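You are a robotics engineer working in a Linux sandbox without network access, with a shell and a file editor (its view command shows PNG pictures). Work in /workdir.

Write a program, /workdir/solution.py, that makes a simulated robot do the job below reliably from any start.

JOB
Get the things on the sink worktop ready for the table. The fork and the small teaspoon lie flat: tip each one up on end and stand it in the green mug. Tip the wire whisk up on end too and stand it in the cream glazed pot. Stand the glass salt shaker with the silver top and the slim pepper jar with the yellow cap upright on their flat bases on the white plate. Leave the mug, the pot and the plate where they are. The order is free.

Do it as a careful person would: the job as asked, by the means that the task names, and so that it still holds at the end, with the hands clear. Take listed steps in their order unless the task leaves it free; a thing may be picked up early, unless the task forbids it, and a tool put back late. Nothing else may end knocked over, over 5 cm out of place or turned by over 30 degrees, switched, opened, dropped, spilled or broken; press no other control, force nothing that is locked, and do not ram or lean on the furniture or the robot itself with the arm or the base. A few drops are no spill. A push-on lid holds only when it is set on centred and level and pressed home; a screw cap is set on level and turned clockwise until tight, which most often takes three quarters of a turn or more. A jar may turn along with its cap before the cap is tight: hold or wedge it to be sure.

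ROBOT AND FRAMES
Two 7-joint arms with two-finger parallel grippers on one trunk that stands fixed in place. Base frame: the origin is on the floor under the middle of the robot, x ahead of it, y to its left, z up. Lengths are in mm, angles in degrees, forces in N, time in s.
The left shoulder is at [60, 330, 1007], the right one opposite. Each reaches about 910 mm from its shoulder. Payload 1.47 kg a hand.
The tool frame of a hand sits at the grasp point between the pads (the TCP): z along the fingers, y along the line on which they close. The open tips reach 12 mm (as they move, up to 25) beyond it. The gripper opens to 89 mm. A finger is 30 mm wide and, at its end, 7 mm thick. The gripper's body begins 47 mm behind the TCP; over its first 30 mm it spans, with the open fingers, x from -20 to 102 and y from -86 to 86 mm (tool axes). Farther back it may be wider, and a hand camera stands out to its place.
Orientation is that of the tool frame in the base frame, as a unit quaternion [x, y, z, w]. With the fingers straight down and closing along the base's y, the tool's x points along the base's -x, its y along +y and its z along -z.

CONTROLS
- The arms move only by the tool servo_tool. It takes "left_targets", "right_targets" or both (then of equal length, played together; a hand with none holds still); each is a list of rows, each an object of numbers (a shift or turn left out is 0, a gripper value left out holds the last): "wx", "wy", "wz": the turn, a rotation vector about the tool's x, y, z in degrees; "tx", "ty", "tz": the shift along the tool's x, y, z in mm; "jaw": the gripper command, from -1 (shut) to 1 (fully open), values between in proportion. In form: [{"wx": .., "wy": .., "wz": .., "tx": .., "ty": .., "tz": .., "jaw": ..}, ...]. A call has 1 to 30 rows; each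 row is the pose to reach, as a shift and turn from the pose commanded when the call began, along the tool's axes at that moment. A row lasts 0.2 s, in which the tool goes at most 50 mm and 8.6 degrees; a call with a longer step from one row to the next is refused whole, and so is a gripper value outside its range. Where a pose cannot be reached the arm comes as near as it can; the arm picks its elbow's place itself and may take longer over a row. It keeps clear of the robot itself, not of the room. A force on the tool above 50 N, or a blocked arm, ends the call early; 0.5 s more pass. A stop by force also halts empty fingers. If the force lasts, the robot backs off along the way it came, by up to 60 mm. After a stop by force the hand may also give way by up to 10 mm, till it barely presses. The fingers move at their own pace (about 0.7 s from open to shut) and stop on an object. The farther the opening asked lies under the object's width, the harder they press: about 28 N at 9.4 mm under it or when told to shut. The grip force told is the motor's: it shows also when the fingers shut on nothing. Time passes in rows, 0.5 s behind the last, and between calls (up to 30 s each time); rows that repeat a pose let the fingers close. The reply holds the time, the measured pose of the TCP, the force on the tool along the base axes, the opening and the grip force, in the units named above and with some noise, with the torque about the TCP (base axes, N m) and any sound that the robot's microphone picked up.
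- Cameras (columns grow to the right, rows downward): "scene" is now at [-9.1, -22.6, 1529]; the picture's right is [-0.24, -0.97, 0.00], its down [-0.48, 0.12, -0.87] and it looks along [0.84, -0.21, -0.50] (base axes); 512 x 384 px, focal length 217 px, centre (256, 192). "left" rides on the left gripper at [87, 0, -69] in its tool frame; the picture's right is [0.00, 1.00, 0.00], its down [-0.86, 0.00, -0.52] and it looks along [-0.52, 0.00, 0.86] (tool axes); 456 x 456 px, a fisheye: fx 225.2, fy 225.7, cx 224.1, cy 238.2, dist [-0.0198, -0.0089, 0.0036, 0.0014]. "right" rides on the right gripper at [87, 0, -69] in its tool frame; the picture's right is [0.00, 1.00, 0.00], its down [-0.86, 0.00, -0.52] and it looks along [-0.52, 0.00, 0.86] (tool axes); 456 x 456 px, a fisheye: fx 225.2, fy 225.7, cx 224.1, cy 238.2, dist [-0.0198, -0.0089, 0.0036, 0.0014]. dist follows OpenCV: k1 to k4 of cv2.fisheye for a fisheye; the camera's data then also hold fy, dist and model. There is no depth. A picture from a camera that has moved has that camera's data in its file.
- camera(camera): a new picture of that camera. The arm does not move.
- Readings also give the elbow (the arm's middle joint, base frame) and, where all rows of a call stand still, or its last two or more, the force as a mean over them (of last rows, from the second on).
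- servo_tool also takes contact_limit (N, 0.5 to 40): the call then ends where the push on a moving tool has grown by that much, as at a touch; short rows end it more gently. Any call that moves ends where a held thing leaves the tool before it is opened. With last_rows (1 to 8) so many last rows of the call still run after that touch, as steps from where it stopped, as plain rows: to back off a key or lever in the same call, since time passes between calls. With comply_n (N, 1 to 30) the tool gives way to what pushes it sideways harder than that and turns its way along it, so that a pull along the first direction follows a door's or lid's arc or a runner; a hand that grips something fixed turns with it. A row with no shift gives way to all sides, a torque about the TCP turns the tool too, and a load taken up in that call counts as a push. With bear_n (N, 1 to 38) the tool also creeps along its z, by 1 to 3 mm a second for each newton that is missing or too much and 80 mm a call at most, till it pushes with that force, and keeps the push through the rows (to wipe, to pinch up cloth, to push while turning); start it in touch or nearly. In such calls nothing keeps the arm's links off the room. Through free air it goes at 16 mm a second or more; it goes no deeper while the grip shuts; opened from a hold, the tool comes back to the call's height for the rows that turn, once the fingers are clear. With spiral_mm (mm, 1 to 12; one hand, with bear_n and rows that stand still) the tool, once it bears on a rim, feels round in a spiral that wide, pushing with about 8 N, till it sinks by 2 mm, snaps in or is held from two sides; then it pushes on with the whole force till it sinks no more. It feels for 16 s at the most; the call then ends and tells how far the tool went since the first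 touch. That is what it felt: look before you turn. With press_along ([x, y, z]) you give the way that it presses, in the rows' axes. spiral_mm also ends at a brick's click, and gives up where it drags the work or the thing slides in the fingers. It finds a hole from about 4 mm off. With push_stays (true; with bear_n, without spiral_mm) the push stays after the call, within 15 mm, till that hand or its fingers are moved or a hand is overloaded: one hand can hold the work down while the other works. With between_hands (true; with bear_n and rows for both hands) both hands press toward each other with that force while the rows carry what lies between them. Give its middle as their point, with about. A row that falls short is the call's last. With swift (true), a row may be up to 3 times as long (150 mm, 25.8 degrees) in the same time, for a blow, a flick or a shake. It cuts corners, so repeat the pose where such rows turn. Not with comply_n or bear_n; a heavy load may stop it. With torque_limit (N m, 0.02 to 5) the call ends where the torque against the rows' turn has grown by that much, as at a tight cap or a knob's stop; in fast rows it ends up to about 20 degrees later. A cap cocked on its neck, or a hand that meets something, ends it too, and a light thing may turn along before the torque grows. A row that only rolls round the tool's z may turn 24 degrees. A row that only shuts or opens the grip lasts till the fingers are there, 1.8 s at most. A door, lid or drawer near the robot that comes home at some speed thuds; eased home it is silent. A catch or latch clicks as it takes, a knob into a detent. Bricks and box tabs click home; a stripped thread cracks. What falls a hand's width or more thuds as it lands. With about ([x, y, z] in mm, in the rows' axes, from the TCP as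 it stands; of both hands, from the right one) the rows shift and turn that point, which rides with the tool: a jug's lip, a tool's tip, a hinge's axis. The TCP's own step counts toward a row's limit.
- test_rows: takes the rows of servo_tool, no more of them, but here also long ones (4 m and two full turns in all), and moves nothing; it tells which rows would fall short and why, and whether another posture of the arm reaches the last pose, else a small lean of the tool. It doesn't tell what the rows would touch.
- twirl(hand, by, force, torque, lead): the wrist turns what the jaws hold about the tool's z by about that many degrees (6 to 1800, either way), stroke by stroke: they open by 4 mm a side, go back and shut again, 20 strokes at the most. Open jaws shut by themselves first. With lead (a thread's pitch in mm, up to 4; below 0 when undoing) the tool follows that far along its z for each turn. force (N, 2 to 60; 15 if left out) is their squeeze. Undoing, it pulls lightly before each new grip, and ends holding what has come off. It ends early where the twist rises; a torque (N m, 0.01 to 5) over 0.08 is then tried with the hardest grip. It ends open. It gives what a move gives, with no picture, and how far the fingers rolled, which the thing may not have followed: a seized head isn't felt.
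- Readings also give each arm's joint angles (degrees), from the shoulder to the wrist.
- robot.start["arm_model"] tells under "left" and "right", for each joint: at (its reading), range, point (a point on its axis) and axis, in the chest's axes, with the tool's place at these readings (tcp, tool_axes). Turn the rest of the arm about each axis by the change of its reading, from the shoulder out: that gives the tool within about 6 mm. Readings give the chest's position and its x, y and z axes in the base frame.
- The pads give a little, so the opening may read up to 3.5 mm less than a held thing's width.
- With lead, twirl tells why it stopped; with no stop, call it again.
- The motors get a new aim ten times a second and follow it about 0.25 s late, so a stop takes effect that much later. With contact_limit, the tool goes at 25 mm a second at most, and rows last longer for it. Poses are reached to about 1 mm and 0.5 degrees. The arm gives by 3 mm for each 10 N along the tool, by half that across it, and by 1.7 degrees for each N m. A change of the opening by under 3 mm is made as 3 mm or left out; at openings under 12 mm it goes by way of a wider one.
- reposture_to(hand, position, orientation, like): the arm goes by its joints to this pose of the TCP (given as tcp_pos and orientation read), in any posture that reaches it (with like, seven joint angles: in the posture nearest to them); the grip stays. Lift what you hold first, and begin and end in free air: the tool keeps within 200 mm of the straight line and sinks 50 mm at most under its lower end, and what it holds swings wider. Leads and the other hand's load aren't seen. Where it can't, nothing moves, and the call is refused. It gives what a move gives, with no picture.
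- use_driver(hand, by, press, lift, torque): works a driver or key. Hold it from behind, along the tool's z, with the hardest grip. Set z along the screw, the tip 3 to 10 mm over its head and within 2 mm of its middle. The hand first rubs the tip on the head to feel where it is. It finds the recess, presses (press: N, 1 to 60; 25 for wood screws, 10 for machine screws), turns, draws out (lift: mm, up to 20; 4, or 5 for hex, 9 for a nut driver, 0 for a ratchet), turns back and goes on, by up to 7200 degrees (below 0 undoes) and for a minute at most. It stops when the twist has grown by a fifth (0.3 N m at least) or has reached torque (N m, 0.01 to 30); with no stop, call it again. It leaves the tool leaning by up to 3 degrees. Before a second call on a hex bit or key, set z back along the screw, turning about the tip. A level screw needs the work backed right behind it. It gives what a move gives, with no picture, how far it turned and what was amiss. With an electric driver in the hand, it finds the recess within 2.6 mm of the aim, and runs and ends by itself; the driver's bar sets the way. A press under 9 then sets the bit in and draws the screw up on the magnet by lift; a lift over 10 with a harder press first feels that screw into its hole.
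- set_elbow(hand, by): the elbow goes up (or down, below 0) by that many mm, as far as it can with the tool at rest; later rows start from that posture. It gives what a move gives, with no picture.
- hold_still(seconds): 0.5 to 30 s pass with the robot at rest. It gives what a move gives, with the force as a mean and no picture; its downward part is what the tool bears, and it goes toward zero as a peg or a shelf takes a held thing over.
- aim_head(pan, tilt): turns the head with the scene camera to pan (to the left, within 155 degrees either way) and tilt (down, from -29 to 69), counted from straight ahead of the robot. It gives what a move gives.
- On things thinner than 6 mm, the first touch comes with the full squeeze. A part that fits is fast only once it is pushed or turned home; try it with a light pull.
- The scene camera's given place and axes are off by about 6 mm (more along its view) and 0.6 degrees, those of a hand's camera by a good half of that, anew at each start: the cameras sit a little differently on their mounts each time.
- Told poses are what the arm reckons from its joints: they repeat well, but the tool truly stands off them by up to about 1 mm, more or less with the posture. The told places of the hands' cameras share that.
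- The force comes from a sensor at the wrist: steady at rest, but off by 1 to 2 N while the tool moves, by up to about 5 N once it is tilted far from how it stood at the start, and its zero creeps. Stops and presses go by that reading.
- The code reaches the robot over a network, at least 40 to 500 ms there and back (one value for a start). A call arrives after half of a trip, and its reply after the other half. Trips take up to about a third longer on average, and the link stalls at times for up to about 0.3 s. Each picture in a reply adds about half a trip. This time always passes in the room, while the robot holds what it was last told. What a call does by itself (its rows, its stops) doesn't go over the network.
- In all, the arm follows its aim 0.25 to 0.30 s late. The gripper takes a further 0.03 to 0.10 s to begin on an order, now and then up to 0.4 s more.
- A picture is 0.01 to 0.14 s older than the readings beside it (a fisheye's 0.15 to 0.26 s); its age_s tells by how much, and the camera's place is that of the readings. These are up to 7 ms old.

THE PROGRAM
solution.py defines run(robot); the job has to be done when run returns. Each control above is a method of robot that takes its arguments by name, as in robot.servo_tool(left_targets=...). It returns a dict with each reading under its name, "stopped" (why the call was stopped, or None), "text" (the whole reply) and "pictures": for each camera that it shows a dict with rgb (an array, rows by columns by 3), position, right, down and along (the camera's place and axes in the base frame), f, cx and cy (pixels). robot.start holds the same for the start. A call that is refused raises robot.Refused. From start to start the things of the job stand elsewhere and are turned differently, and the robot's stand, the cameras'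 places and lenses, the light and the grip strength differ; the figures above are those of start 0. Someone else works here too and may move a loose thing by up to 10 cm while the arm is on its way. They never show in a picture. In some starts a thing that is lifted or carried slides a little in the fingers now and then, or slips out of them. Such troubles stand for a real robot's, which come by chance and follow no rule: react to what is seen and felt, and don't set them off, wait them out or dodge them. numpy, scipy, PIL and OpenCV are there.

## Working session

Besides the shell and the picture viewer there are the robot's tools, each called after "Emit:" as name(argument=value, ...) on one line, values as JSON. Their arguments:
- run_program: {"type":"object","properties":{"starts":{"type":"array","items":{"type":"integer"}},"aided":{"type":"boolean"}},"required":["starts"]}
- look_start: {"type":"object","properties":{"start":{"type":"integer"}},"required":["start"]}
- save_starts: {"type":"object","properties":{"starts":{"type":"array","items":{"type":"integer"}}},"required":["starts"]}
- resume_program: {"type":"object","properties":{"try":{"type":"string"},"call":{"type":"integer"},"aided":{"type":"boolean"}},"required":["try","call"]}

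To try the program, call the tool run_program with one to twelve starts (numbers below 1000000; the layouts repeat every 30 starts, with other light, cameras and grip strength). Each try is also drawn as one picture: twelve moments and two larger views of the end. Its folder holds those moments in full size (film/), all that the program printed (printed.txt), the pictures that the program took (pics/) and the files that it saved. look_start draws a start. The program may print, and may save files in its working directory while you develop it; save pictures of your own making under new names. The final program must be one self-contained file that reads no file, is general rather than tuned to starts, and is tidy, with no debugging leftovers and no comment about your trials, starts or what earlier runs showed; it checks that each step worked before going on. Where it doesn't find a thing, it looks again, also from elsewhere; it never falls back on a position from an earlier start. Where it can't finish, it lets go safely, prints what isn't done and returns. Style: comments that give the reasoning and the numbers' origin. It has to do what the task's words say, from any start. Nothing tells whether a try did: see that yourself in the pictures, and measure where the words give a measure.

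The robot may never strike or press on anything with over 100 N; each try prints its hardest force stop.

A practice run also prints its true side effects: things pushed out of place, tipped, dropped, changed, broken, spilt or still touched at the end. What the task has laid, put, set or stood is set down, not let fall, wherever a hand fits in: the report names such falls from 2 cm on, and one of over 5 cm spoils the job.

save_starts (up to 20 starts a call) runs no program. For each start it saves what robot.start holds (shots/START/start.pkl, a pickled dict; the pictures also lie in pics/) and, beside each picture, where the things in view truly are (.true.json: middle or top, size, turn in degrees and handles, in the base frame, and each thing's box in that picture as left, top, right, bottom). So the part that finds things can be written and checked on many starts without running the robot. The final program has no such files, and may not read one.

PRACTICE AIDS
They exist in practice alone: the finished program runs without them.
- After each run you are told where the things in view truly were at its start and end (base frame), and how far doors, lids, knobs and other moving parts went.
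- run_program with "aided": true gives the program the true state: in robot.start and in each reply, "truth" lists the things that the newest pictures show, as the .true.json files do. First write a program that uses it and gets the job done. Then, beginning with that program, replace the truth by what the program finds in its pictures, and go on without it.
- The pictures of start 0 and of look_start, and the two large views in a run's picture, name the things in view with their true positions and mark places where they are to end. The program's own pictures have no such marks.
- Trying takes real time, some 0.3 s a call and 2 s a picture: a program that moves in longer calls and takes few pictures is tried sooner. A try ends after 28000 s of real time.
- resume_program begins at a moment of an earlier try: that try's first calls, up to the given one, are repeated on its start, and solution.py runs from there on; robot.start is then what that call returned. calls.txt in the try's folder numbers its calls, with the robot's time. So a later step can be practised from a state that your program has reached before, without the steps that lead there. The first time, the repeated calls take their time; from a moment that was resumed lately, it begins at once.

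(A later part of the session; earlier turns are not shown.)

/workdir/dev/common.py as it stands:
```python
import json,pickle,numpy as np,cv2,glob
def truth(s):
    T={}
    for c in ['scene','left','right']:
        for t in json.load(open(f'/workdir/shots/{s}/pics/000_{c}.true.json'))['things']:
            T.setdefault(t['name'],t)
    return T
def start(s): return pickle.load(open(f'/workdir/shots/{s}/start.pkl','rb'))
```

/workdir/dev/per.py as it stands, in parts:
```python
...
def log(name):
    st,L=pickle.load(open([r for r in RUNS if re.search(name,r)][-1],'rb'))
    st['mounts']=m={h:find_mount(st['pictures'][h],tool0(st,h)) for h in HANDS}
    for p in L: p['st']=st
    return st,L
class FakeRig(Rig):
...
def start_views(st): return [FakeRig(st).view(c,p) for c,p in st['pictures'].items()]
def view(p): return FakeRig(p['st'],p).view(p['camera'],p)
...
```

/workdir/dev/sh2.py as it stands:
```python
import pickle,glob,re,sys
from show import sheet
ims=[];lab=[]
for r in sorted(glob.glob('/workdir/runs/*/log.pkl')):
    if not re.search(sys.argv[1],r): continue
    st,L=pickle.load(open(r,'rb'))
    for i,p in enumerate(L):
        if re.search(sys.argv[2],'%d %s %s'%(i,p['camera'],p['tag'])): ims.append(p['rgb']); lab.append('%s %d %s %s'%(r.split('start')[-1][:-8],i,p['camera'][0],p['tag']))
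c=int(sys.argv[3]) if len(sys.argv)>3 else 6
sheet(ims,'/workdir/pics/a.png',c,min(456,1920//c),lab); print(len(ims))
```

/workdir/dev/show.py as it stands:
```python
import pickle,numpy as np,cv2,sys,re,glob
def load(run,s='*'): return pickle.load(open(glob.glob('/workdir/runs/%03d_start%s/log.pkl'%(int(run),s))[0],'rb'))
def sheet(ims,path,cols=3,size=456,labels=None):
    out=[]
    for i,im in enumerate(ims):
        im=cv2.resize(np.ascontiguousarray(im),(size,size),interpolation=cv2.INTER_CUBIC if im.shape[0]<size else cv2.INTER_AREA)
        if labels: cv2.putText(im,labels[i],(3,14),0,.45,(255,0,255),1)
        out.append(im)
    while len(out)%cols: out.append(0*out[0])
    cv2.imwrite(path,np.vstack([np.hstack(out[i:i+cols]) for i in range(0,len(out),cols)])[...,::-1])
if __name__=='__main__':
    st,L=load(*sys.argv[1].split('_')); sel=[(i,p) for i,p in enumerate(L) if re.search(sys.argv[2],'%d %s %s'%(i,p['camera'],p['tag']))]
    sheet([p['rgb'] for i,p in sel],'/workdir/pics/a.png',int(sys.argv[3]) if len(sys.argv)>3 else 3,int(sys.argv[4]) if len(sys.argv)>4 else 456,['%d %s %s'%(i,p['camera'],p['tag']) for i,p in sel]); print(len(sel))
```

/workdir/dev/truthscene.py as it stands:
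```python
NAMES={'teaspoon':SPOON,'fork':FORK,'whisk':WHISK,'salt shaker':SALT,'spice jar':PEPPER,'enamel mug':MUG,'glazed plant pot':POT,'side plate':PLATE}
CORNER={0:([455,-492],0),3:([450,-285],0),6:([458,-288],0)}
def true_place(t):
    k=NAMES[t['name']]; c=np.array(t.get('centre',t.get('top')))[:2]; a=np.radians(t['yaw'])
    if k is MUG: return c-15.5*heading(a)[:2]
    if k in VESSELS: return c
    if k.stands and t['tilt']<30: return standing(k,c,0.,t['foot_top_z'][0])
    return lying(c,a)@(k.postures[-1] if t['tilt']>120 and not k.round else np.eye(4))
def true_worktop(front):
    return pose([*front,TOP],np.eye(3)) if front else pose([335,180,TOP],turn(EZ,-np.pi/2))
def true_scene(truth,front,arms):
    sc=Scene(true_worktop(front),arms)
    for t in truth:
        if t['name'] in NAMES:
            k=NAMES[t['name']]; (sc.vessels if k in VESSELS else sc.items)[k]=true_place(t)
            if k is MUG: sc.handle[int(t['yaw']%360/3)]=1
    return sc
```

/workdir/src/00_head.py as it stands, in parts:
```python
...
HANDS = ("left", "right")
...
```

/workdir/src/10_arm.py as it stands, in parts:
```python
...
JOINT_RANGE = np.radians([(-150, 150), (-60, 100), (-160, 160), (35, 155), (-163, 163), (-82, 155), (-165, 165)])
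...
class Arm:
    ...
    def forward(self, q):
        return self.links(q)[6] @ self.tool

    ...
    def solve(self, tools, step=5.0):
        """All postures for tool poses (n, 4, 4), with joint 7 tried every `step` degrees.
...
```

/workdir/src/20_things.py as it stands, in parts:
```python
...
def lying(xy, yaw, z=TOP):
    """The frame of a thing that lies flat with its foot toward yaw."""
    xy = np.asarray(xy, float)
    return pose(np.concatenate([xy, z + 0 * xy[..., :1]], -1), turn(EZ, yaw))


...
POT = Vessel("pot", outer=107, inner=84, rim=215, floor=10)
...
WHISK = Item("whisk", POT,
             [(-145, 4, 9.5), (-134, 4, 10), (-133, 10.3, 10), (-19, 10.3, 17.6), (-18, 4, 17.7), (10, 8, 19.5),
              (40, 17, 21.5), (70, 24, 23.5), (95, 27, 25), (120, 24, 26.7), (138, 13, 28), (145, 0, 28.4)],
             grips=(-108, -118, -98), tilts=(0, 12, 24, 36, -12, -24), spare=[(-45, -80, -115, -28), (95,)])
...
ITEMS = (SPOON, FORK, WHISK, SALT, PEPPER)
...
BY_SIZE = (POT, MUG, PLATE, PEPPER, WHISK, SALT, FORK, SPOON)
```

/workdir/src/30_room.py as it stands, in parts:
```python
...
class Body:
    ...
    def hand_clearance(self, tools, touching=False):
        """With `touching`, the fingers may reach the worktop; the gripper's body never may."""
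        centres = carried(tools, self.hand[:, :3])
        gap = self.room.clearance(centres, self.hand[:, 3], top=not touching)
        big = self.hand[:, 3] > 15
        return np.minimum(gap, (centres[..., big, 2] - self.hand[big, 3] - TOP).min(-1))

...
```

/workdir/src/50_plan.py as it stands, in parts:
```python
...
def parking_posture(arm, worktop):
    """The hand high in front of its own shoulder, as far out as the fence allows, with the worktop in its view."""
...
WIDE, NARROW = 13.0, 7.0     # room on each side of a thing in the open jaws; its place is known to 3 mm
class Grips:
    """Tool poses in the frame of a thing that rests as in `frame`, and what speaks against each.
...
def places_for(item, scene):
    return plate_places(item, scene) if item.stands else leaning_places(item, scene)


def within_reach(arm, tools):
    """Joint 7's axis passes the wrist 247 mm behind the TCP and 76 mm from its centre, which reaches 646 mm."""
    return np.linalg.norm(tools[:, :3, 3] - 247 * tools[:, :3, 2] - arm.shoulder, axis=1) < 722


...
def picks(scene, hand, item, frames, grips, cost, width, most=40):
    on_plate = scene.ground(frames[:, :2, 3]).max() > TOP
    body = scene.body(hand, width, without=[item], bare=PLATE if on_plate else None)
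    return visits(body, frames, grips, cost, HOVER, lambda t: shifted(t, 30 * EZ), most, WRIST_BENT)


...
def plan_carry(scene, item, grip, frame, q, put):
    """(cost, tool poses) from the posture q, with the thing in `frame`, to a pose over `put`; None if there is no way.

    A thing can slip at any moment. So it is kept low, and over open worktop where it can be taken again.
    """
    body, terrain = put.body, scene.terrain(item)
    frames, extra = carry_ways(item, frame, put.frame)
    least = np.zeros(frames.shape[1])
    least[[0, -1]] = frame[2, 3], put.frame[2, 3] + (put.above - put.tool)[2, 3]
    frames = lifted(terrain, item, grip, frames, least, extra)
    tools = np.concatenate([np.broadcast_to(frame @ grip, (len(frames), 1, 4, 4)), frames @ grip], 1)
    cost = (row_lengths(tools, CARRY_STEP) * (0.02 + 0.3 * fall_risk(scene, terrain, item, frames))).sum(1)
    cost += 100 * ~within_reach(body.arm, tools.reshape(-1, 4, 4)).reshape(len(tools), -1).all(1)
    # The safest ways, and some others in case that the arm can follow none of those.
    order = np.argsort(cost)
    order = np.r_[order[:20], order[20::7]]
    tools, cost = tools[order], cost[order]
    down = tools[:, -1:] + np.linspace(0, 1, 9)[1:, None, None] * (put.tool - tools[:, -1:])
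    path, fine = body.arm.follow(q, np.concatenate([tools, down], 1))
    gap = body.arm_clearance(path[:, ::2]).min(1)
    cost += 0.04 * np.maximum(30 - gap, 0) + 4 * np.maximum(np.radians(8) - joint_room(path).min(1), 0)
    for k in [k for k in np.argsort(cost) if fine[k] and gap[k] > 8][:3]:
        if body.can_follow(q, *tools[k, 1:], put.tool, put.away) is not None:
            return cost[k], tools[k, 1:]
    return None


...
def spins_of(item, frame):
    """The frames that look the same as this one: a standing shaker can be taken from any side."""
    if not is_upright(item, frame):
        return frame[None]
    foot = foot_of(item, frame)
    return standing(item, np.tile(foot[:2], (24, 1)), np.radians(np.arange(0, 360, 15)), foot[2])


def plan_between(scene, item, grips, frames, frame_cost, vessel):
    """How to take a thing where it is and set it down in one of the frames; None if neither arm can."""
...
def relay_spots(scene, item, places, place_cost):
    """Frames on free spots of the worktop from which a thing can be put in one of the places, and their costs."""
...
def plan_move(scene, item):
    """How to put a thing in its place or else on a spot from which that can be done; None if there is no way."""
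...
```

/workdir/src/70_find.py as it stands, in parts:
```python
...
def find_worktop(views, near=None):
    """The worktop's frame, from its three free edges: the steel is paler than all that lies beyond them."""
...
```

```bash
cd /workdir/dev; cat t_drop.py; cat t_bad.py; cat lib.py; cat t_plan.py
```

```text
from common import *; import lib,time,sys,pickle; exec(lib.source('79')); exec(open('truthscene.py').read())
np.set_printoptions(precision=0,suppress=True,linewidth=170)
class R0:
    def __init__(s,d): s.start=d
def landing(sc,it,fr,rng):
    terr=sc.terrain(it); mid=it.balls[:,:3].mean(0); c=carried(fr,mid[None])[0]; foot=foot_of(it,fr); up=fr[:3,:3]@it.up
    h=max(carried(fr,it.skin())[:,2].min()-TOP,0); yaw=np.arctan2(-up[1],-up[0]); L=np.linalg.norm(c-foot)
    for _ in range(30):
        if it.stands:
            if rng.random()<np.exp(-h/25) and up[2]>.9: out=standing(it,c[:2]+rng.normal(size=2)*8)
            else: out=lying(c[:2]+rng.normal(size=2)*(45+.5*h),rng.uniform(0,7))
        else:
            y=yaw+rng.normal()*(0.2+1.2*up[2]**2); xy=foot[:2]-heading(y)[:2]*L+rng.normal(size=2)*(15+.2*h)
            out=lying(xy,y)@it.postures[-1 if rng.random()<.4 else 0]
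        p=carried(out,it.balls[:,:3]); d=np.array([(*xy,{MUG:41,POT:80,PLATE:85}[v]) for v,xy in sc.vessels.items()]+[(*foot_of(o,f)[:2],20) for o,f in sc.items.items() if o.stands and o is not it])
        if (np.linalg.norm(p[:,None,:2]-d[:,:2],axis=-1)-d[:,2]-it.balls[:,3:]).min()>0: return out
    return None
def pickable(sc,it,fr):
    for n,(spare,play) in enumerate([(it.spare[0],WIDE)]+[(s,NARROW) for s in it.spare]):
        g=Grips(it,fr,play,spare)
        for hand in HANDS:
            if any(v.posture is not None for some in picks(sc,hand,it,spins_of(it,fr),g.poses,g.cost,g.opening) for v in some[:12]): return n
    return -1
if __name__=='__main__':
  bad=[]
  for s in map(int,sys.argv[2:]):
    d=start(s); rig=Rig(R0(d)); sc=true_scene(truth(s).values(),CORNER.get(s,[None])[0],rig.arms); out=[]; rng=np.random.default_rng(s)
    for it in ITEMS:
      res=''
      for n in range(3):
        p=plan_move(sc,it)
        if p is None: res+=' NONE'; del sc.items[it]; break
        c,tools=plan_carry(sc,it,p.grip,p.take.frame,p.take.posture,p.put); rows=as_rows([p.take.tool,*tools],25)@np.linalg.inv(p.grip)
        for k in np.linspace(2,len(rows)-3,8 if not it.stands else 4).astype(int):
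            fr=landing(sc,it,rows[k],rng)
            if fr is None: res+='?'; continue
            if Room(sc.worktop).on_top(carried(fr,it.balls[:,:3]).mean(0))<0: res+='O'; continue
            sc.items[it]=fr; r=pickable(sc,it,fr); res+='X.ns'[r+1]
            if r<0: bad.append((s,it.name,{k.name:v for k,v in sc.items.items()},[k.name for k in sc.placed]))
        sc.items[it]=p.put.frame; res+=' '
        if p.vessel: sc.placed.add(it); break
      out.append(it.name[:2]+' '+res)
    print(s,'| '.join(out),flush=True)
  pickle.dump(bad,open('bad%s.pkl'%sys.argv[1],'wb'))
from t_drop import *
bad=pickle.load(open('bad0.pkl','rb'))+pickle.load(open('bad1.pkl','rb')); byname={i.name:i for i in ITEMS}; out={}
import t_drop
def drums(self,without=()):
    d=[(*xy,v.outer,v.rim) for v,xy in self.vessels.items() if v not in without]
    return d
if 'h' in sys.argv[1]: Scene.drums=drums
if 'j' in sys.argv[1]: JOINT_RANGE[3,0]=np.radians(28)
if 'w' in sys.argv[1]: t_drop.WRIST_BENT=-np.pi
if 'p' in sys.argv[1]: POT.outer=95
if 'o' in sys.argv[1]: t_drop.HOVER=40
for s,name,items,placed in bad:
    d=start(s); rig=Rig(R0(d)); sc=true_scene(truth(s).values(),CORNER.get(s,[None])[0],rig.arms); it=byname[name]
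    sc.items={byname[n]:f for n,f in items.items()}; sc.placed={byname[n] for n in placed}
    r=pickable(sc,it,sc.items[it]); c='X.ns'[r+1]
    if r<0:
        sc.items={k:f for k,f in sc.items.items() if k in sc.placed or k is it}
        if pickable(sc,it,sc.items[it])>=0: c='L'
    out.setdefault(name,[]).append('%d%s'%(s,c))
for k,v in out.items(): print(k,sum(x[-1]=='X' for x in v),'of',len(v),' '.join(v))
import glob
def source(upto='99'):
    return ''.join(open(f).read() for f in sorted(glob.glob('/workdir/src/*.py')) if f.split('/')[-1][:2]<=upto)
from common import *; import lib,time,sys; exec(lib.source('79')); exec(open('truthscene.py').read())
np.set_printoptions(precision=0,suppress=True,linewidth=170)
class R0:
    def __init__(s,d): s.start=d
for s in map(int,sys.argv[1:]):
    d=start(s); rig=Rig(R0(d)); sc=true_scene(truth(s).values(),CORNER.get(s,[None])[0],rig.arms); out=[]
    for it in ITEMS:
      for n in range(3):
        t=time.time(); p=plan_move(sc,it)
        if p is None: out.append(it.name+' NONE'); del sc.items[it]; break
        c,tools=plan_carry(sc,it,p.grip,p.take.frame,p.take.posture,p.put)
        out.append('%s %s%s c%.1f n%d %.0fs'%(it.name[:2],p.hand[0],'' if p.vessel else ' RELAY',c,len(as_rows(tools,25)),time.time()-t))
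        sc.items[it]=p.put.frame
        if p.vessel: sc.placed.add(it); break
    print(s,' | '.join(out),flush=True)
```

```bash
cd /workdir/dev; export OMP_NUM_THREADS=1; cat > t_case.py <<'E'
from per import *
def scene_at(name,idx,items=None):
    st,L=log(name); rig=FakeRig(st)
    w=find_worktop(start_views(st))[0]; w=find_worktop([view(p) for p in L[:4]],w)[0]
    T={}
    for p in L[:idx+1]:
        for t in p['truth']:
            if t['name'] in NAMES: T[t['name']]=t
    sc=true_scene(T.values(),None,rig.arms); sc.worktop=w; sc.parked={h:parking_posture(a,w) for h,a in rig.arms.items()}
    for k in BY_SIZE: sc.sightings[k]=2
    return st,L,sc,T
def why(sc,it):
    fr=sc.items[it]
    for n,(spare,play) in enumerate([(None,WIDE),(None,NARROW),(it.spare[0],WIDE)]+[(s,NARROW) for s in it.spare]):
        g=Grips(it,fr,play,spare)
        for hand in HANDS:
            body=sc.body(hand,g.opening,without=[it]); tools=fr@g.poses
            r=within_reach(body.arm,tools); cl=body.hand_clearance(tools,touching=True)>2
            sol=np.zeros(len(tools),bool); sol[np.unique(body.arm.solve(tools,10.)[0])]=1
            v=[v for some in picks(sc,hand,it,spins_of(it,fr),g.poses,g.cost,g.opening) for v in some[:12]]
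            print(spare,play,hand,len(tools),'reach',r.sum(),'clear',cl.sum(),'both',(r&cl).sum(),'solv',(sol&cl).sum(),'visits',len(v),'ok',sum(x.posture is not None for x in v))
if __name__=='__main__':
    st,L,sc,T=scene_at(sys.argv[1],int(sys.argv[2])); it=[i for i in ITEMS if i.name.startswith(sys.argv[3])][0]
    for k in sys.argv[4:]: 
        for i in ITEMS:
            if i.name.startswith(k): del sc.items[i]
    print({k.name:v.round() for k,v in sc.vessels.items()},sc.items[it][:3,3],[(t['name'],t['yaw'],t['tilt']) for t in T.values()])
    why(sc,it); t=time.time(); spots,c=relay_spots(sc,it,*places_for(it,sc)); print('spots',len(spots)); p=plan_move(sc,it); print(p and (p.hand,p.vessel),time.time()-t)
E
python3 t_case.py 025_start326 156 fork tea whisk
```

```text
{'mug': array([876.,  23.]), 'pot': array([ 889., -216.]), 'plate': array([ 579., -357.])} [748. -89. 910.] [('teaspoon', -165.0, 61), ('enamel mug', 98.0, 0), ('fork', 151.0, 99), ('whisk', -8.0, 114), ('glazed plant pot', 11.0, 0), ('spice jar', -50.0, 0), ('side plate', 2.0, 0), ('salt shaker', -3.0, 0)]
None 13.0 left 24 reach 0 clear 2 both 0 solv 0 visits 0 ok 0
None 13.0 right 24 reach 0 clear 2 both 0 solv 0 visits 0 ok 0
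None 7.0 left 24 reach 0 clear 2 both 0 solv 0 visits 0 ok 0
None 7.0 right 24 reach 0 clear 2 both 0 solv 0 visits 0 ok 0
(-5, -35, -60, -85) 13.0 left 132 reach 40 clear 36 both 26 solv 20 visits 40 ok 39
(-5, -35, -60, -85) 13.0 right 132 reach 52 clear 36 both 31 solv 31 visits 73 ok 72
(-5, -35, -60, -85) 7.0 left 148 reach 40 clear 43 both 26 solv 20 visits 40 ok 39
(-5, -35, -60, -85) 7.0 right 148 reach 56 clear 43 both 33 solv 33 visits 78 ok 77
(45, 75) 7.0 left 44 reach 18 clear 27 both 14 solv 14 visits 31 ok 31
(45, 75) 7.0 right 44 reach 24 clear 27 both 20 solv 18 visits 42 ok 40
spots 150
None 16.040209531784058
```

```bash
cd /workdir; grep -n "MISCHIEF\|==\|no way\|not where\|Not done\|slipped\|END\|cannot" runs/025_start327/full.txt | cut -c1-190; echo; grep -n "MISCHIEF\|==\|no way\|not where\|Not done\|slipped\|END\|cannot" runs/025_start328/full.txt | cut -c1-190
```

```text
31:== teaspoon left  try 1 open 34 at [445.7 141.  910. ] to [901.6  74.8 978.2] up [29.6 17.1 94. ] tool z [   0.   -0. -100.] [ 95.8  -2.4 -28.4]
36:MISCHIEF teaspoon row 7 of 28 w 0.0
38:the teaspoon slipped out
49:== teaspoon left  try 2 open 34 at [593.3 144.3 910. ] to [902.3  76.1 978.2] up [29.6 17.1 94. ] tool z [   0.   -0. -100.] [ 95.8  -2.4 -28.4]
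73:== fork left  try 1 open 36 at [586.7  85.6 910. ] to [ 899.3   80.2 1007.2] up [33.   8.9 94. ] tool z [  -0.    0. -100.] [ 95.  -25.9 -17.3]
78:MISCHIEF fork row 13 of 18 w 0.0
80:the fork slipped out
89:== whisk right RELAY try 1 open 47 at [590.2  21.7 910. ] to [614.4  22.9 910. ] up [-86.4  49.9  -6.5] tool z [ 20.8   0.2 -97.8] [-18.   10.4 -97.8]
105:== whisk right RELAY try 2 open 47 at [613.4  24.1 910. ] to [614.7  77.9 910. ] up [-86.4  49.9  -6.5] tool z [   0.   -0. -100.] [   0.   -0. -100.]
121:== salt shaker right  try 1 open 63 at [ 468.  -127.8  954.9] to [ 658.4 -168.8  960.9] up [  0.  -0. 100.] tool z [-33.    8.9 -94. ] [ -5.9  33.7 -94. ]
130:MISCHIEF salt shaker row 7 of 13 w 0.0
132:the salt shaker slipped out
178:== salt shaker right RELAY try 2 open 65 at [ 519.3 -147.2  910. ] to [559.  -31.7 910. ] up [ 86.5 -49.9  -4.6] tool z [-18.5   9.5 -97.8] [-18.   10.4 -97.8]
181:the salt shaker is not where it was
194:== pepper jar right  try 1 open 69 at [ 438.  -224.3  961. ] to [ 645.2 -201.1  967. ] up [ -0.  -0. 100.] tool z [  -0.   -0. -100.] [  -0.   -0. -100.]
203:MISCHIEF pepper jar row 8 of 13 w 0.0
205:the pepper jar slipped out
217:== pepper jar right  try 2 open 69 at [ 502.2 -221.8  910. ] to [ 671.9 -205.   967. ] up [  0.  -0. 100.] tool z [ 23.2  11.5 -96.6] [ 48.3 -83.7 -25.9]
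220:the arm cannot carry the pepper jar from this posture
223:== whisk right  try 3 open 35 at [616.5  77.6 910. ] to [ 862.5  -98.5 1060.9] up [-33.    8.9  94. ] tool z [   0.   -0. -100.] [65.5 71.9 23.2]
228:MISCHIEF whisk row 19 of 31 w 0.0
230:the whisk slipped out
240:== whisk left RELAY try 4 open 47 at [697.3 104.8 910. ] to [614.4  22.9 910. ] up [-86.4  49.9  -6.5] tool z [   0.   -0. -100.] [   0.   -0. -100.]
256:== salt shaker left RELAY try 3 open 65 at [ 519.6 -145.5  910. ] to [559.  -31.7 910. ] up [ 86.5 -49.9  -4.6] tool z [ 18.5  -9.6 -97.8] [ 18.  -10.4 -97.8]
259:the salt shaker is not where it was
264:== salt shaker right RELAY try 4 open 65 at [ 517.2 -153.9  910. ] to [448.7 -86.  910. ] up [ 86.5 -49.9  -4.6] tool z [ 26.8  -0.6 -96.3] [ 26.5   4.3 -96.3]
284:== pepper jar right  try 3 open 69 at [ 500.9 -221.5  910. ] to [ 677.4 -200.5  967. ] up [  0.  -0. 100.] tool z [ 23.2  11.5 -96.6] [ 74.  -62.1 -25.9]
310:== whisk left RELAY try 5 open 47 at [614.7  25.8 910. ] to [614.7  77.9 910. ] up [-86.4  49.9  -6.5] tool z [ 18.1 -10.2 -97.8] [ 18.  -10.4 -97.8]
330:== whisk left RELAY try 6 open 47 at [615.   80.2 910. ] to [559.4  23.3 910. ] up [-86.4  49.9  -6.5] tool z [ 35.1 -20.6 -91.4] [ 35.2 -20.3 -91.4]
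346:== salt shaker left  try 5 open 63 at [453.2 -80.5 910. ] to [ 627.6 -201.4  960.9] up [ -0.  -0. 100.] tool z [-22.1  13.5 -96.6] [ 91.8  33.4 -21.4]
374:== whisk right  try 7 open 47 at [563.1  19.5 910. ] to [ 867.  -106.4 1063.3] up [-33.    8.9  94. ] tool z [ 35.  -20.7 -91.4] [97.3 22.5 -4.7]
395:END clock 1326.9 real 2533 cpu 291

37:== teaspoon left  try 1 open 34 at [525.5 109.1 910. ] to [855.6 -51.2 980.9] up [-29.6 -17.1  94. ] tool z [   0.    0. -100.] [ 49.6 -86.8   1.2]
42:MISCHIEF teaspoon row 13 of 21 w 0.0
44:the teaspoon slipped out
52:== teaspoon right RELAY try 2 open 34 at [730.  -42.1 910. ] to [557.4  78.7 910. ] up [  -0.  -100.    -1.2] tool z [  6.8  40.1 -91.4] [  0.   40.7 -91.4]
68:== fork left  try 1 open 36 at [647.   99.2 910. ] to [ 894.3   -4.7 1009.7] up [17.1 29.6 94. ] tool z [ -9.1 -18.7 -97.8] [ 96.8  -5.  -24.6]
73:MISCHIEF fork row 8 of 23 w 0.0
75:the fork slipped out
83:== fork left RELAY try 2 open 37 at [719.7  74.5 910. ] to [ 504.5 -141.8  910. ] up [ 85.9  49.6 -12.9] tool z [ 40.1  17.3 -90. ] [ 43.2   6.6 -90. ]
99:== whisk right  try 1 open 47 at [523.3 -50.2 910. ] to [ 859.9 -203.1 1057.7] up [ 0.  34.2 94. ] tool z [  -0.   -0. -100.] [99.8  2.2  6.1]
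104:MISCHIEF whisk row 16 of 26 w 0.0
106:the whisk slipped out
165:== salt shaker right RELAY try 1 open 65 at [ 434.3 -316.7  954.9] to [494.  -15.4 954.9] up [  0.  -0. 100.] tool z [   0.    0. -100.] [  -0.    0. -100.]
185:== salt shaker right  try 2 open 63 at [522.  -30.3 954.9] to [ 629.2 -268.   960.9] up [ -0.   0. 100.] tool z [   0.   -0. -100.] [   0.   -0. -100.]
194:MISCHIEF salt shaker row 9 of 11 w 0.0
196:the salt shaker slipped out
204:== pepper jar right  try 1 open 69 at [ 465.2 -245.6  961. ] to [ 539.2 -245.   967. ] up [ -0.   0. 100.] tool z [  -0.    0. -100.] [  -0.    0. -100.]
213:MISCHIEF pepper jar row 4 of 6 w 0.0
215:the pepper jar slipped out
225:== pepper jar right RELAY try 2 open 69 at [ 415.8 -231.2  910. ] to [449.  -87.3 910. ] up [-100.    0.    0.] tool z [  8.5  33.1 -94. ] [  0.   34.2 -94. ]
245:== teaspoon left  try 3 open 34 at [555.9  77.6 910. ] to [875.9 -58.4 979.3] up [ -8.9 -33.   94. ] tool z [   0.    0. -100.] [ 71.4 -68.2 -15.9]
267:== fork right  try 3 open 36 at [ 504.4 -144.2  910. ] to [ 894.6  -53.9 1011.8] up [ -8.9 -33.   94. ] tool z [  -0.   -0. -100.] [ 94.6 -29.9  12.1]
304:there is no way to move the teaspoon
307:== pepper jar left  try 3 open 69 at [457.4 -89.8 910. ] to [ 579.9 -259.2  967. ] up [  0.  -0. 100.] tool z [ 50.   -0.9 -86.6] [ 81.4 -29.6 -50. ]
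335:there is no way to move the teaspoon
338:there is no way to move the teaspoon
349:there is no way to move the whisk
350:Not done: the teaspoon does not stand in the mug.
351:Not done: the whisk does not stand in the pot.
352:END clock 1383.7 real 2755 cpu 265
```

```bash
cd /workdir/dev; export OMP_NUM_THREADS=1; cat > t_relay.py <<'E'
from t_case import *
st,L,sc,T=scene_at('025_start327',int(sys.argv[1])); it=WHISK
print({k.name:v.round() for k,v in sc.vessels.items()},{k.name:v[:3,3].round() for k,v in sc.items.items()})
_pc=plan_carry; _pair=pairings
def plan_carry_(*a):
    r=_pc(*a); print('   carry',r and round(r[0],1),np.degrees(a[4]).round(),np.degrees(a[5].q).round()); return r
def pair_(takes,puts,start):
    r=_pair(takes,puts,start); print('  takes',[len(t) for t in takes],'puts',[len(p) for p in puts],len(r)); return r
import per
per.plan_carry=plan_carry_; per.pairings=pair_
for xy,yaw in [((614.4,22.9),-30),((614.7,77.9),-30),((616.5,77.6),-31)]:
    sc.items[it]=lying(np.array(xy),np.radians(yaw)); places=places_for(it,sc)
    p=plan_between(sc,it,Grips(it,sc.items[it],WIDE),*places,POT); print(xy,p and p.hand)
E
grep -n "^  \[" ../runs/025_start327/full.txt | sed -n 38,50p; python3 t_relay.py 44
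```

```text
101:  [41] left close whisk t=314
103:  [42] right close pot t=326
106:  [43] right hover whisk t=351
108:  [44] right before whisk t=360
115:  [46] right close whisk t=376
117:  [47] right close whisk t=384
119:  [48] right close plate t=390
122:  [49] right hover salt shaker t=400
124:  [50] right before salt shaker t=407
126:  [51] right before salt shaker t=410
128:  [52] right before salt shaker t=414
134:  [54] right close salt shaker t=430
136:  [55] right close salt shaker t=435
{'mug': array([876.,  62.]), 'pot': array([ 879., -120.]), 'plate': array([ 631., -187.])} {'teaspoon': array([891.,  67., 910.]), 'fork': array([786.,  51., 910.]), 'whisk': array([616.,  24., 910.]), 'pepper jar': array([ 438., -224.,  961.]), 'salt shaker': array([ 467., -128.,  955.])}
  takes [2, 3, 3, 3, 2, 3, 3, 3, 2, 3, 2, 3, 3, 2, 1, 3, 2, 3, 3, 3, 3, 2, 3, 3] puts [0, 0, 0, 0, 0, 0, 0, 0, 0, 0, 0, 0, 0, 0, 0, 0, 0, 0, 0, 0, 0, 0, 0, 0] 0
  takes [3, 2, 2, 2, 2, 3, 3, 2, 3, 3, 3, 2, 2, 2, 2, 2, 2, 2, 2, 2, 3, 3, 1, 2] puts [68, 0, 57, 70, 46, 0, 42, 52, 0, 0, 0, 46, 0, 0, 19, 13, 56, 0, 41, 47, 0, 0, 18, 51] 641
   carry None [ 21.  31.  33.  86. -30.  69. -89.] [  5.  28.  17.  73.   9. -22. -18.]
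   carry None [ 21.  31.  33.  86. -30.  69. -89.] [ 17.  29.   7.  67.  26. -17. -40.]
   carry None [ 26.  29.  31.  89. -42.  69. -80.] [ 15.  23.   1.  71.  10.  -4. -10.]
   carry None [ 21.  31.  33.  86. -30.  69. -89.] [ 20.  28. -13.  72. -14. -23.  20.]
   carry None [ 21.  31.  33.  86. -30.  69. -89.] [ 32.  36. -22.  55.  13.  -1. -18.]
   carry 2.9 [ 22.  32.  27.  82. -15.  70. -99.] [ 21.  39.  -1.  53.   8. -16. -25.]
   carry None [ 21.  31.  33.  86. -30.  69. -89.] [ 17.  35.  -3.  52. -36.   2.  20.]
   carry 2.9 [ 22.  32.  27.  82. -15.  70. -99.] [ 23.  40. -12.  53.  -7. -16.  -2.]
   carry None [ 26.  29.  31.  89. -42.  69. -80.] [ 15.  30.  -6.  52. -14.  18.  35.]
   carry None [ 24.  29.  30.  87. -28.  68. -89.] [ 27.  35. -16.  54.  -6.   1.  -2.]
   carry None [ 26.  29.  31.  89. -42.  69. -80.] [ 29.  33. -31.  52.  14.  18.  20.]
   carry None [ 29.  28.  28.  90. -40.  68. -80.] [ 10.  23.   9.  62.  49.  12. -63.]
   carry None [  62.   31.  -26.   82.   14.   70. -116.] [ 19.  40.   6.  52.  18. -16. -40.]
   carry None [ 22.  32.  27.  82. -15.  70. -99.] [  14.   31.   -8.   54.  108.   40. -115.]
(614.4, 22.9) right
  takes [2, 3, 2, 3, 2, 2, 3, 3, 2, 2, 3, 3, 1, 3, 3, 3, 3, 2, 3, 2, 3, 3, 2, 3] puts [0, 0, 0, 0, 0, 0, 0, 0, 0, 0, 0, 0, 0, 0, 0, 0, 0, 0, 0, 0, 0, 0, 0, 0] 0
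  takes [3, 2, 3, 2, 2, 3, 2, 2, 2, 2, 2, 3, 2, 2, 2, 1, 2, 2, 2, 2, 2, 2, 2, 1] puts [68, 57, 70, 46, 52, 0, 46, 0, 56, 13, 19, 0, 41, 47, 51, 18, 42, 41, 0, 13, 12, 20, 40, 11] 783
   carry None [ 34.  38.  24.  71. -28.  73. -89.] [  5.  28.  17.  73.   9. -22. -18.]
   carry None [ 34.  38.  24.  71. -28.  73. -89.] [ 17.  29.   7.  67.  26. -17. -40.]
   carry None [ 34.  38.  24.  71. -28.  73. -89.] [ 32.  36. -22.  55.  13.  -1. -18.]
   carry None [ 34.  38.  24.  71. -28.  73. -89.] [ 20.  28. -13.  72. -14. -23.  20.]
   carry None [ 36.  38.  26.  75. -42.  74. -80.] [ 15.  23.   1.  71.  10.  -4. -10.]
   carry None [ 37.  39.  15.  67. -10.  75. -99.] [ 21.  39.  -1.  53.   8. -16. -25.]
   carry None [ 34.  38.  24.  71. -28.  73. -89.] [ 17.  35.  -3.  52. -36.   2.  20.]
   carry None [ 37.  37.  20.  72. -25.  73. -89.] [ 27.  35. -16.  54.  -6.   1.  -2.]
   carry None [ 37.  39.  15.  67. -10.  75. -99.] [ 23.  40. -12.  53.  -7. -16.  -2.]
   carry None [ 36.  38.  26.  75. -42.  74. -80.] [ 15.  30.  -6.  52. -14.  18.  35.]
   carry None [ 37.  39.  15.  67. -10.  75. -99.] [  14.   31.   -8.   54.  108.   40. -115.]
   carry None [  68.   39.  -29.   72.    7.   70. -107.] [ 18.  34. -28.  54. 116.  49. -92.]
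   carry None [ 36.  38.  26.  75. -42.  74. -80.] [ 29.  33. -31.  52.  14.  18.  20.]
   carry None [ 36.  38.  26.  75. -42.  74. -80.] [ 27.  31. -11.  50. -55.  23.  50.]
(614.7, 77.9) None
  takes [2, 2, 3, 3, 2, 3, 3, 2, 1, 2, 3, 3, 2, 3, 3, 2, 3, 3, 2, 2, 2, 3, 3, 3] puts [0, 0, 0, 0, 0, 0, 0, 0, 0, 0, 0, 0, 0, 0, 0, 0, 0, 0, 0, 0, 0, 0, 0, 0] 0
  takes [3, 2, 3, 2, 2, 2, 3, 2, 2, 1, 2, 3, 2, 2, 2, 1, 2, 2, 1, 2, 2, 1, 2, 1] puts [68, 57, 70, 46, 52, 46, 0, 56, 13, 19, 0, 0, 41, 47, 51, 18, 41, 13, 12, 20, 0, 42, 40, 11] 780
   carry None [ 36.  39.  21.  70. -26.  74. -89.] [  5.  28.  17.  73.   9. -22. -18.]
   carry None [ 36.  39.  21.  70. -26.  74. -89.] [ 17.  29.   7.  67.  26. -17. -40.]
   carry None [ 36.  39.  21.  70. -26.  74. -89.] [ 32.  36. -22.  55.  13.  -1. -18.]
   carry None [ 39.  40.  12.  66.  -8.  75. -99.] [ 19.  40.   6.  52.  18. -16. -40.]
   carry None [ 36.  39.  21.  70. -26.  74. -89.] [ 20.  28. -13.  72. -14. -23.  20.]
   carry None [ 38.  38.  24.  73. -40.  75. -80.] [ 15.  23.   1.  71.  10.  -4. -10.]
   carry None [ 36.  39.  21.  70. -26.  74. -89.] [ 17.  35.  -3.  52. -36.   2.  20.]
   carry None [ 39.  38.  18.  70. -24.  73. -89.] [ 27.  35. -16.  54.  -6.   1.  -2.]
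   carry None [ 39.  40.  12.  66.  -8.  75. -99.] [ 23.  40. -12.  53.  -7. -16.  -2.]
   carry None [ 38.  38.  24.  73. -40.  75. -80.] [ 15.  30.  -6.  52. -14.  18.  35.]
   carry None [ 39.  40.  12.  66.  -8.  75. -99.] [  14.   31.   -8.   54.  108.   40. -115.]
   carry None [ 38.  38.  24.  73. -40.  75. -80.] [ 29.  33. -31.  52.  14.  18.  20.]
   carry None [ 36.  39.  21.  70. -26.  74. -89.] [ 18.  34. -28.  54. 116.  49. -92.]
   carry None [ 38.  38.  24.  73. -40.  75. -80.] [ 27.  31. -11.  50. -55.  23.  50.]
(616.5, 77.6) None
```

```bash
cd /workdir/dev; export OMP_NUM_THREADS=1; cat > t_relay2.py <<'E'
from t_case import *
import per,inspect
src=open('/workdir/src/50_plan.py').read(); a=src.index('def plan_carry'); b=src.index('# -----',a)
s=src[a:b].replace("    for k in [k for","""    short=np.linalg.norm((body.arm.forward(path)-np.concatenate([tools,down],1))[...,:3,3],axis=-1)
    lim=np.minimum(path-JOINT_RANGE[:,0],JOINT_RANGE[:,1]-path).min(1)<-.05
    print('   reachable',(cost<100).sum(),'short',(short.max(1)>2).sum(),'limits',lim.sum(0),'gap<8',(gap<=8).sum(),'fine',fine.sum(),'both',(fine&(gap>8)).sum(),'maxz',tools[...,2,3].max(1).min().round(),'j4 min',np.degrees(path[...,3].min(1).max()).round(), 'at',path[path[...,3].min(1).argmax(),:,3].argmin())
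    for k in [k for""")
exec(s,per.__dict__)
st,L,sc,T=scene_at('025_start327',44); it=WHISK
for xy,yaw in [((614.7,77.9),-30)]:
    sc.items[it]=lying(np.array(xy),np.radians(yaw)); places=places_for(it,sc)
    p=plan_between(sc,it,Grips(it,sc.items[it],WIDE),*places,POT); print(xy,p and p.hand)
E
python3 t_relay2.py
```

```text
   reachable 0 short 40 limits [32 36 32 40 33 32 35] gap<8 40 fine 0 both 0 maxz 1387.0 j4 min 11.0 at 4
   reachable 0 short 40 limits [28 35 28 40 30 31 31] gap<8 40 fine 0 both 0 maxz 1388.0 j4 min 44.0 at 1
   reachable 3 short 39 limits [31 35 30 39 29 32 31] gap<8 36 fine 1 both 0 maxz 1390.0 j4 min 46.0 at 15
   reachable 0 short 40 limits [32 36 32 40 33 32 35] gap<8 40 fine 0 both 0 maxz 1387.0 j4 min 11.0 at 4
   reachable 0 short 40 limits [36 36 36 40 36 36 36] gap<8 40 fine 0 both 0 maxz 1391.0 j4 min 14.0 at 7
   reachable 3 short 40 limits [30 35 29 40 31 31 30] gap<8 38 fine 0 both 0 maxz 1396.0 j4 min 27.0 at 35
   reachable 3 short 39 limits [31 35 30 39 29 32 31] gap<8 36 fine 1 both 0 maxz 1390.0 j4 min 46.0 at 15
   reachable 3 short 39 limits [29 34 30 39 31 30 31] gap<8 39 fine 1 both 0 maxz 1400.0 j4 min 45.0 at 15
   reachable 3 short 40 limits [30 35 29 40 31 31 30] gap<8 38 fine 0 both 0 maxz 1396.0 j4 min 27.0 at 35
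   reachable 0 short 40 limits [36 37 36 40 35 36 39] gap<8 38 fine 0 both 0 maxz 1394.0 j4 min 47.0 at 17
   reachable 7 short 35 limits [24 25 23 35 24 24 24] gap<8 40 fine 5 both 0 maxz 1396.0 j4 min 50.0 at 10
   reachable 0 short 40 limits [36 36 35 40 35 35 37] gap<8 38 fine 0 both 0 maxz 1387.0 j4 min 16.0 at 5
   reachable 0 short 40 limits [36 37 36 40 35 36 39] gap<8 38 fine 0 both 0 maxz 1394.0 j4 min 47.0 at 17
   reachable 0 short 40 limits [32 36 32 40 32 32 32] gap<8 38 fine 0 both 0 maxz 1392.0 j4 min 8.0 at 10
(614.7, 77.9) None
```

```bash
cd /workdir/dev; export OMP_NUM_THREADS=1; sed -n 99,164p ../runs/025_start328/full.txt | cut -c1-140 | paste - - | cut -c1-200;  sed -n 338,350p ../runs/025_start328/full.txt | cut -c1-140; python3 sh2.py '025_start328' '^(45|46|47|48|49|50|51|52) ' 4
```

```text
== whisk right  try 1 open 47 at [523.3 -50.2 910. ] to [ 859.9 -203.1 1057.7] up [ 0.  34.2 94. ] tool z [  -0.   -0. -100.] [99.8  2.2  6.	  [40] right hover whisk t=413
     *whisk       2->3 stay 0.26/1.0 seek 0.25/1.0 err [-1.  1.  1.]	  [41] right before whisk t=422
     *whisk       3->4 stay 0.21/0.7 seek 0.22/0.7 err [-2.  1. -0.]	MISCHIEF whisk row 16 of 26 w 0.0
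  ~ [42] dropped w 0.0 ('in-hand off', array([-153.9,  -85.3,  219.1]), 'tilt', 72, [887.0, 975.0])	the whisk slipped out
  withdrawn gap 75	  [43] right close whisk t=442
     *whisk       0->0 seek 0.12/0.3 err [-146.   25.   16.] BAD	  [44] right close whisk t=449
     *whisk       0->0 seek 0.10/0.7 err [-146.   25.   16.] BAD	  [45] right sweep whisk t=456
     *whisk       0->0 seek 0.08/0.2 err [-146.   25.   16.] BAD	  [46] right sweep whisk t=463
     *whisk       0->1 seek 0.20/0.8 err [12.  9.  5.] BAD	  [47] left close whisk t=481
     *whisk       1->0 stay 0.04/0.5 seek 0.05/0.5 err [12.  9.  5.] BAD	  [48] left close whisk t=487
     *whisk       0->0 seek 0.07/0.6 err [12.  9.  5.] BAD	  [49] left sweep whisk t=497
     *whisk       0->0 seek 0.04/0.2 err [12.  9.  5.] BAD	  [50] right sweep whisk t=514
     *whisk       0->0 seek 0.12/0.3 err [12.  9.  5.] BAD	  [51] right sweep whisk t=527
     *whisk       0->0 seek 0.07/0.2 err [12.  9.  5.] BAD	  [52] left sweep whisk t=541
     *whisk       0->0 seek 0.09/0.3 err [12.  9.  5.] BAD	  [53] right sweep whisk t=561
     *whisk       0->0 seek 0.04/0.1 err [12.  9.  5.] BAD	  [54] right sweep whisk t=569
     *whisk       0->0 seek 0.03/0.1 err [12.  9.  5.] BAD	  [55] right sweep whisk t=579
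     *whisk       0->0 seek 0.10/0.2 err [12.  9.  5.] BAD	  [56] right close pot t=593
     *pot         1->2 stay 0.35/1.0 seek 0.35/1.0 err [-1. -2.]	  [57] right close whisk t=601
     *whisk       0->0 seek 0.11/0.6 err [12.  9.  5.] BAD	  [58] right close whisk t=607
     *whisk       0->0 seek 0.11/0.6 err [12.  9.  5.] BAD	  [59] right sweep whisk t=614
     *whisk       0->1 seek 0.19/0.8 err [12.  9.  5.] BAD	  [60] right close whisk t=623
     *whisk       1->0 stay 0.06/0.6 seek 0.07/0.6 err [12.  9.  5.] BAD	  [61] right close whisk t=628
     *whisk       0->0 seek 0.10/0.2 err [12.  9.  5.] BAD	  [62] right sweep whisk t=642
     *whisk       0->0 seek 0.11/0.4 err [12.  9.  5.] BAD	  [63] right sweep whisk t=654
     *whisk       0->0 seek 0.04/0.1 err [12.  9.  5.] BAD	  [64] left sweep whisk t=674
     *whisk       0->0 seek 0.09/0.3 err [12.  9.  5.] BAD	  [65] right sweep whisk t=693
     *whisk       0->0 seek 0.12/0.3 err [12.  9.  5.] BAD	  [66] left sweep whisk t=709
     *whisk       0->0 seek 0.03/0.4 err [12.  9.  5.] BAD	  [67] left sweep whisk t=719
     *whisk       0->0 seek 0.03/0.1 err [12.  9.  5.] BAD	  [68] right sweep whisk t=733
     *whisk       0->0 seek 0.09/0.2 err [12.  9.  5.] BAD	  [69] right sweep whisk t=743
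     *whisk       0->0 seek 0.05/0.1 err [12.  9.  5.] BAD	the whisk is not to be seen
  [70] right close plate t=750	     *plate       1->2 stay 0.51/1.0 seek 0.52/1.0 err [-0.  1.]
there is no way to move the teaspoon
  [145] left close pot t=1349
     *pot         1->2 stay 0.33/1.0 seek 0.33/1.0 err [-1. -1.]
  [146] left close whisk t=1353
     *whisk       0->0 seek 0.10/0.7 err [12.  9.  5.] BAD
  [147] left close whisk t=1359
     *whisk       0->0 seek 0.05/0.5 err [12.  9.  5.] BAD
  [148] left sweep whisk t=1367
     *whisk       0->1 seek 0.16/0.8 err [11. 11.  4.] BAD
  [149] left close whisk t=1374
     *whisk       1->2 stay 0.17/0.8 seek 0.18/0.8 err [ 9. 11.  4.] BAD
there is no way to move the whisk
Not done: the teaspoon does not stand in the mug.
8
```

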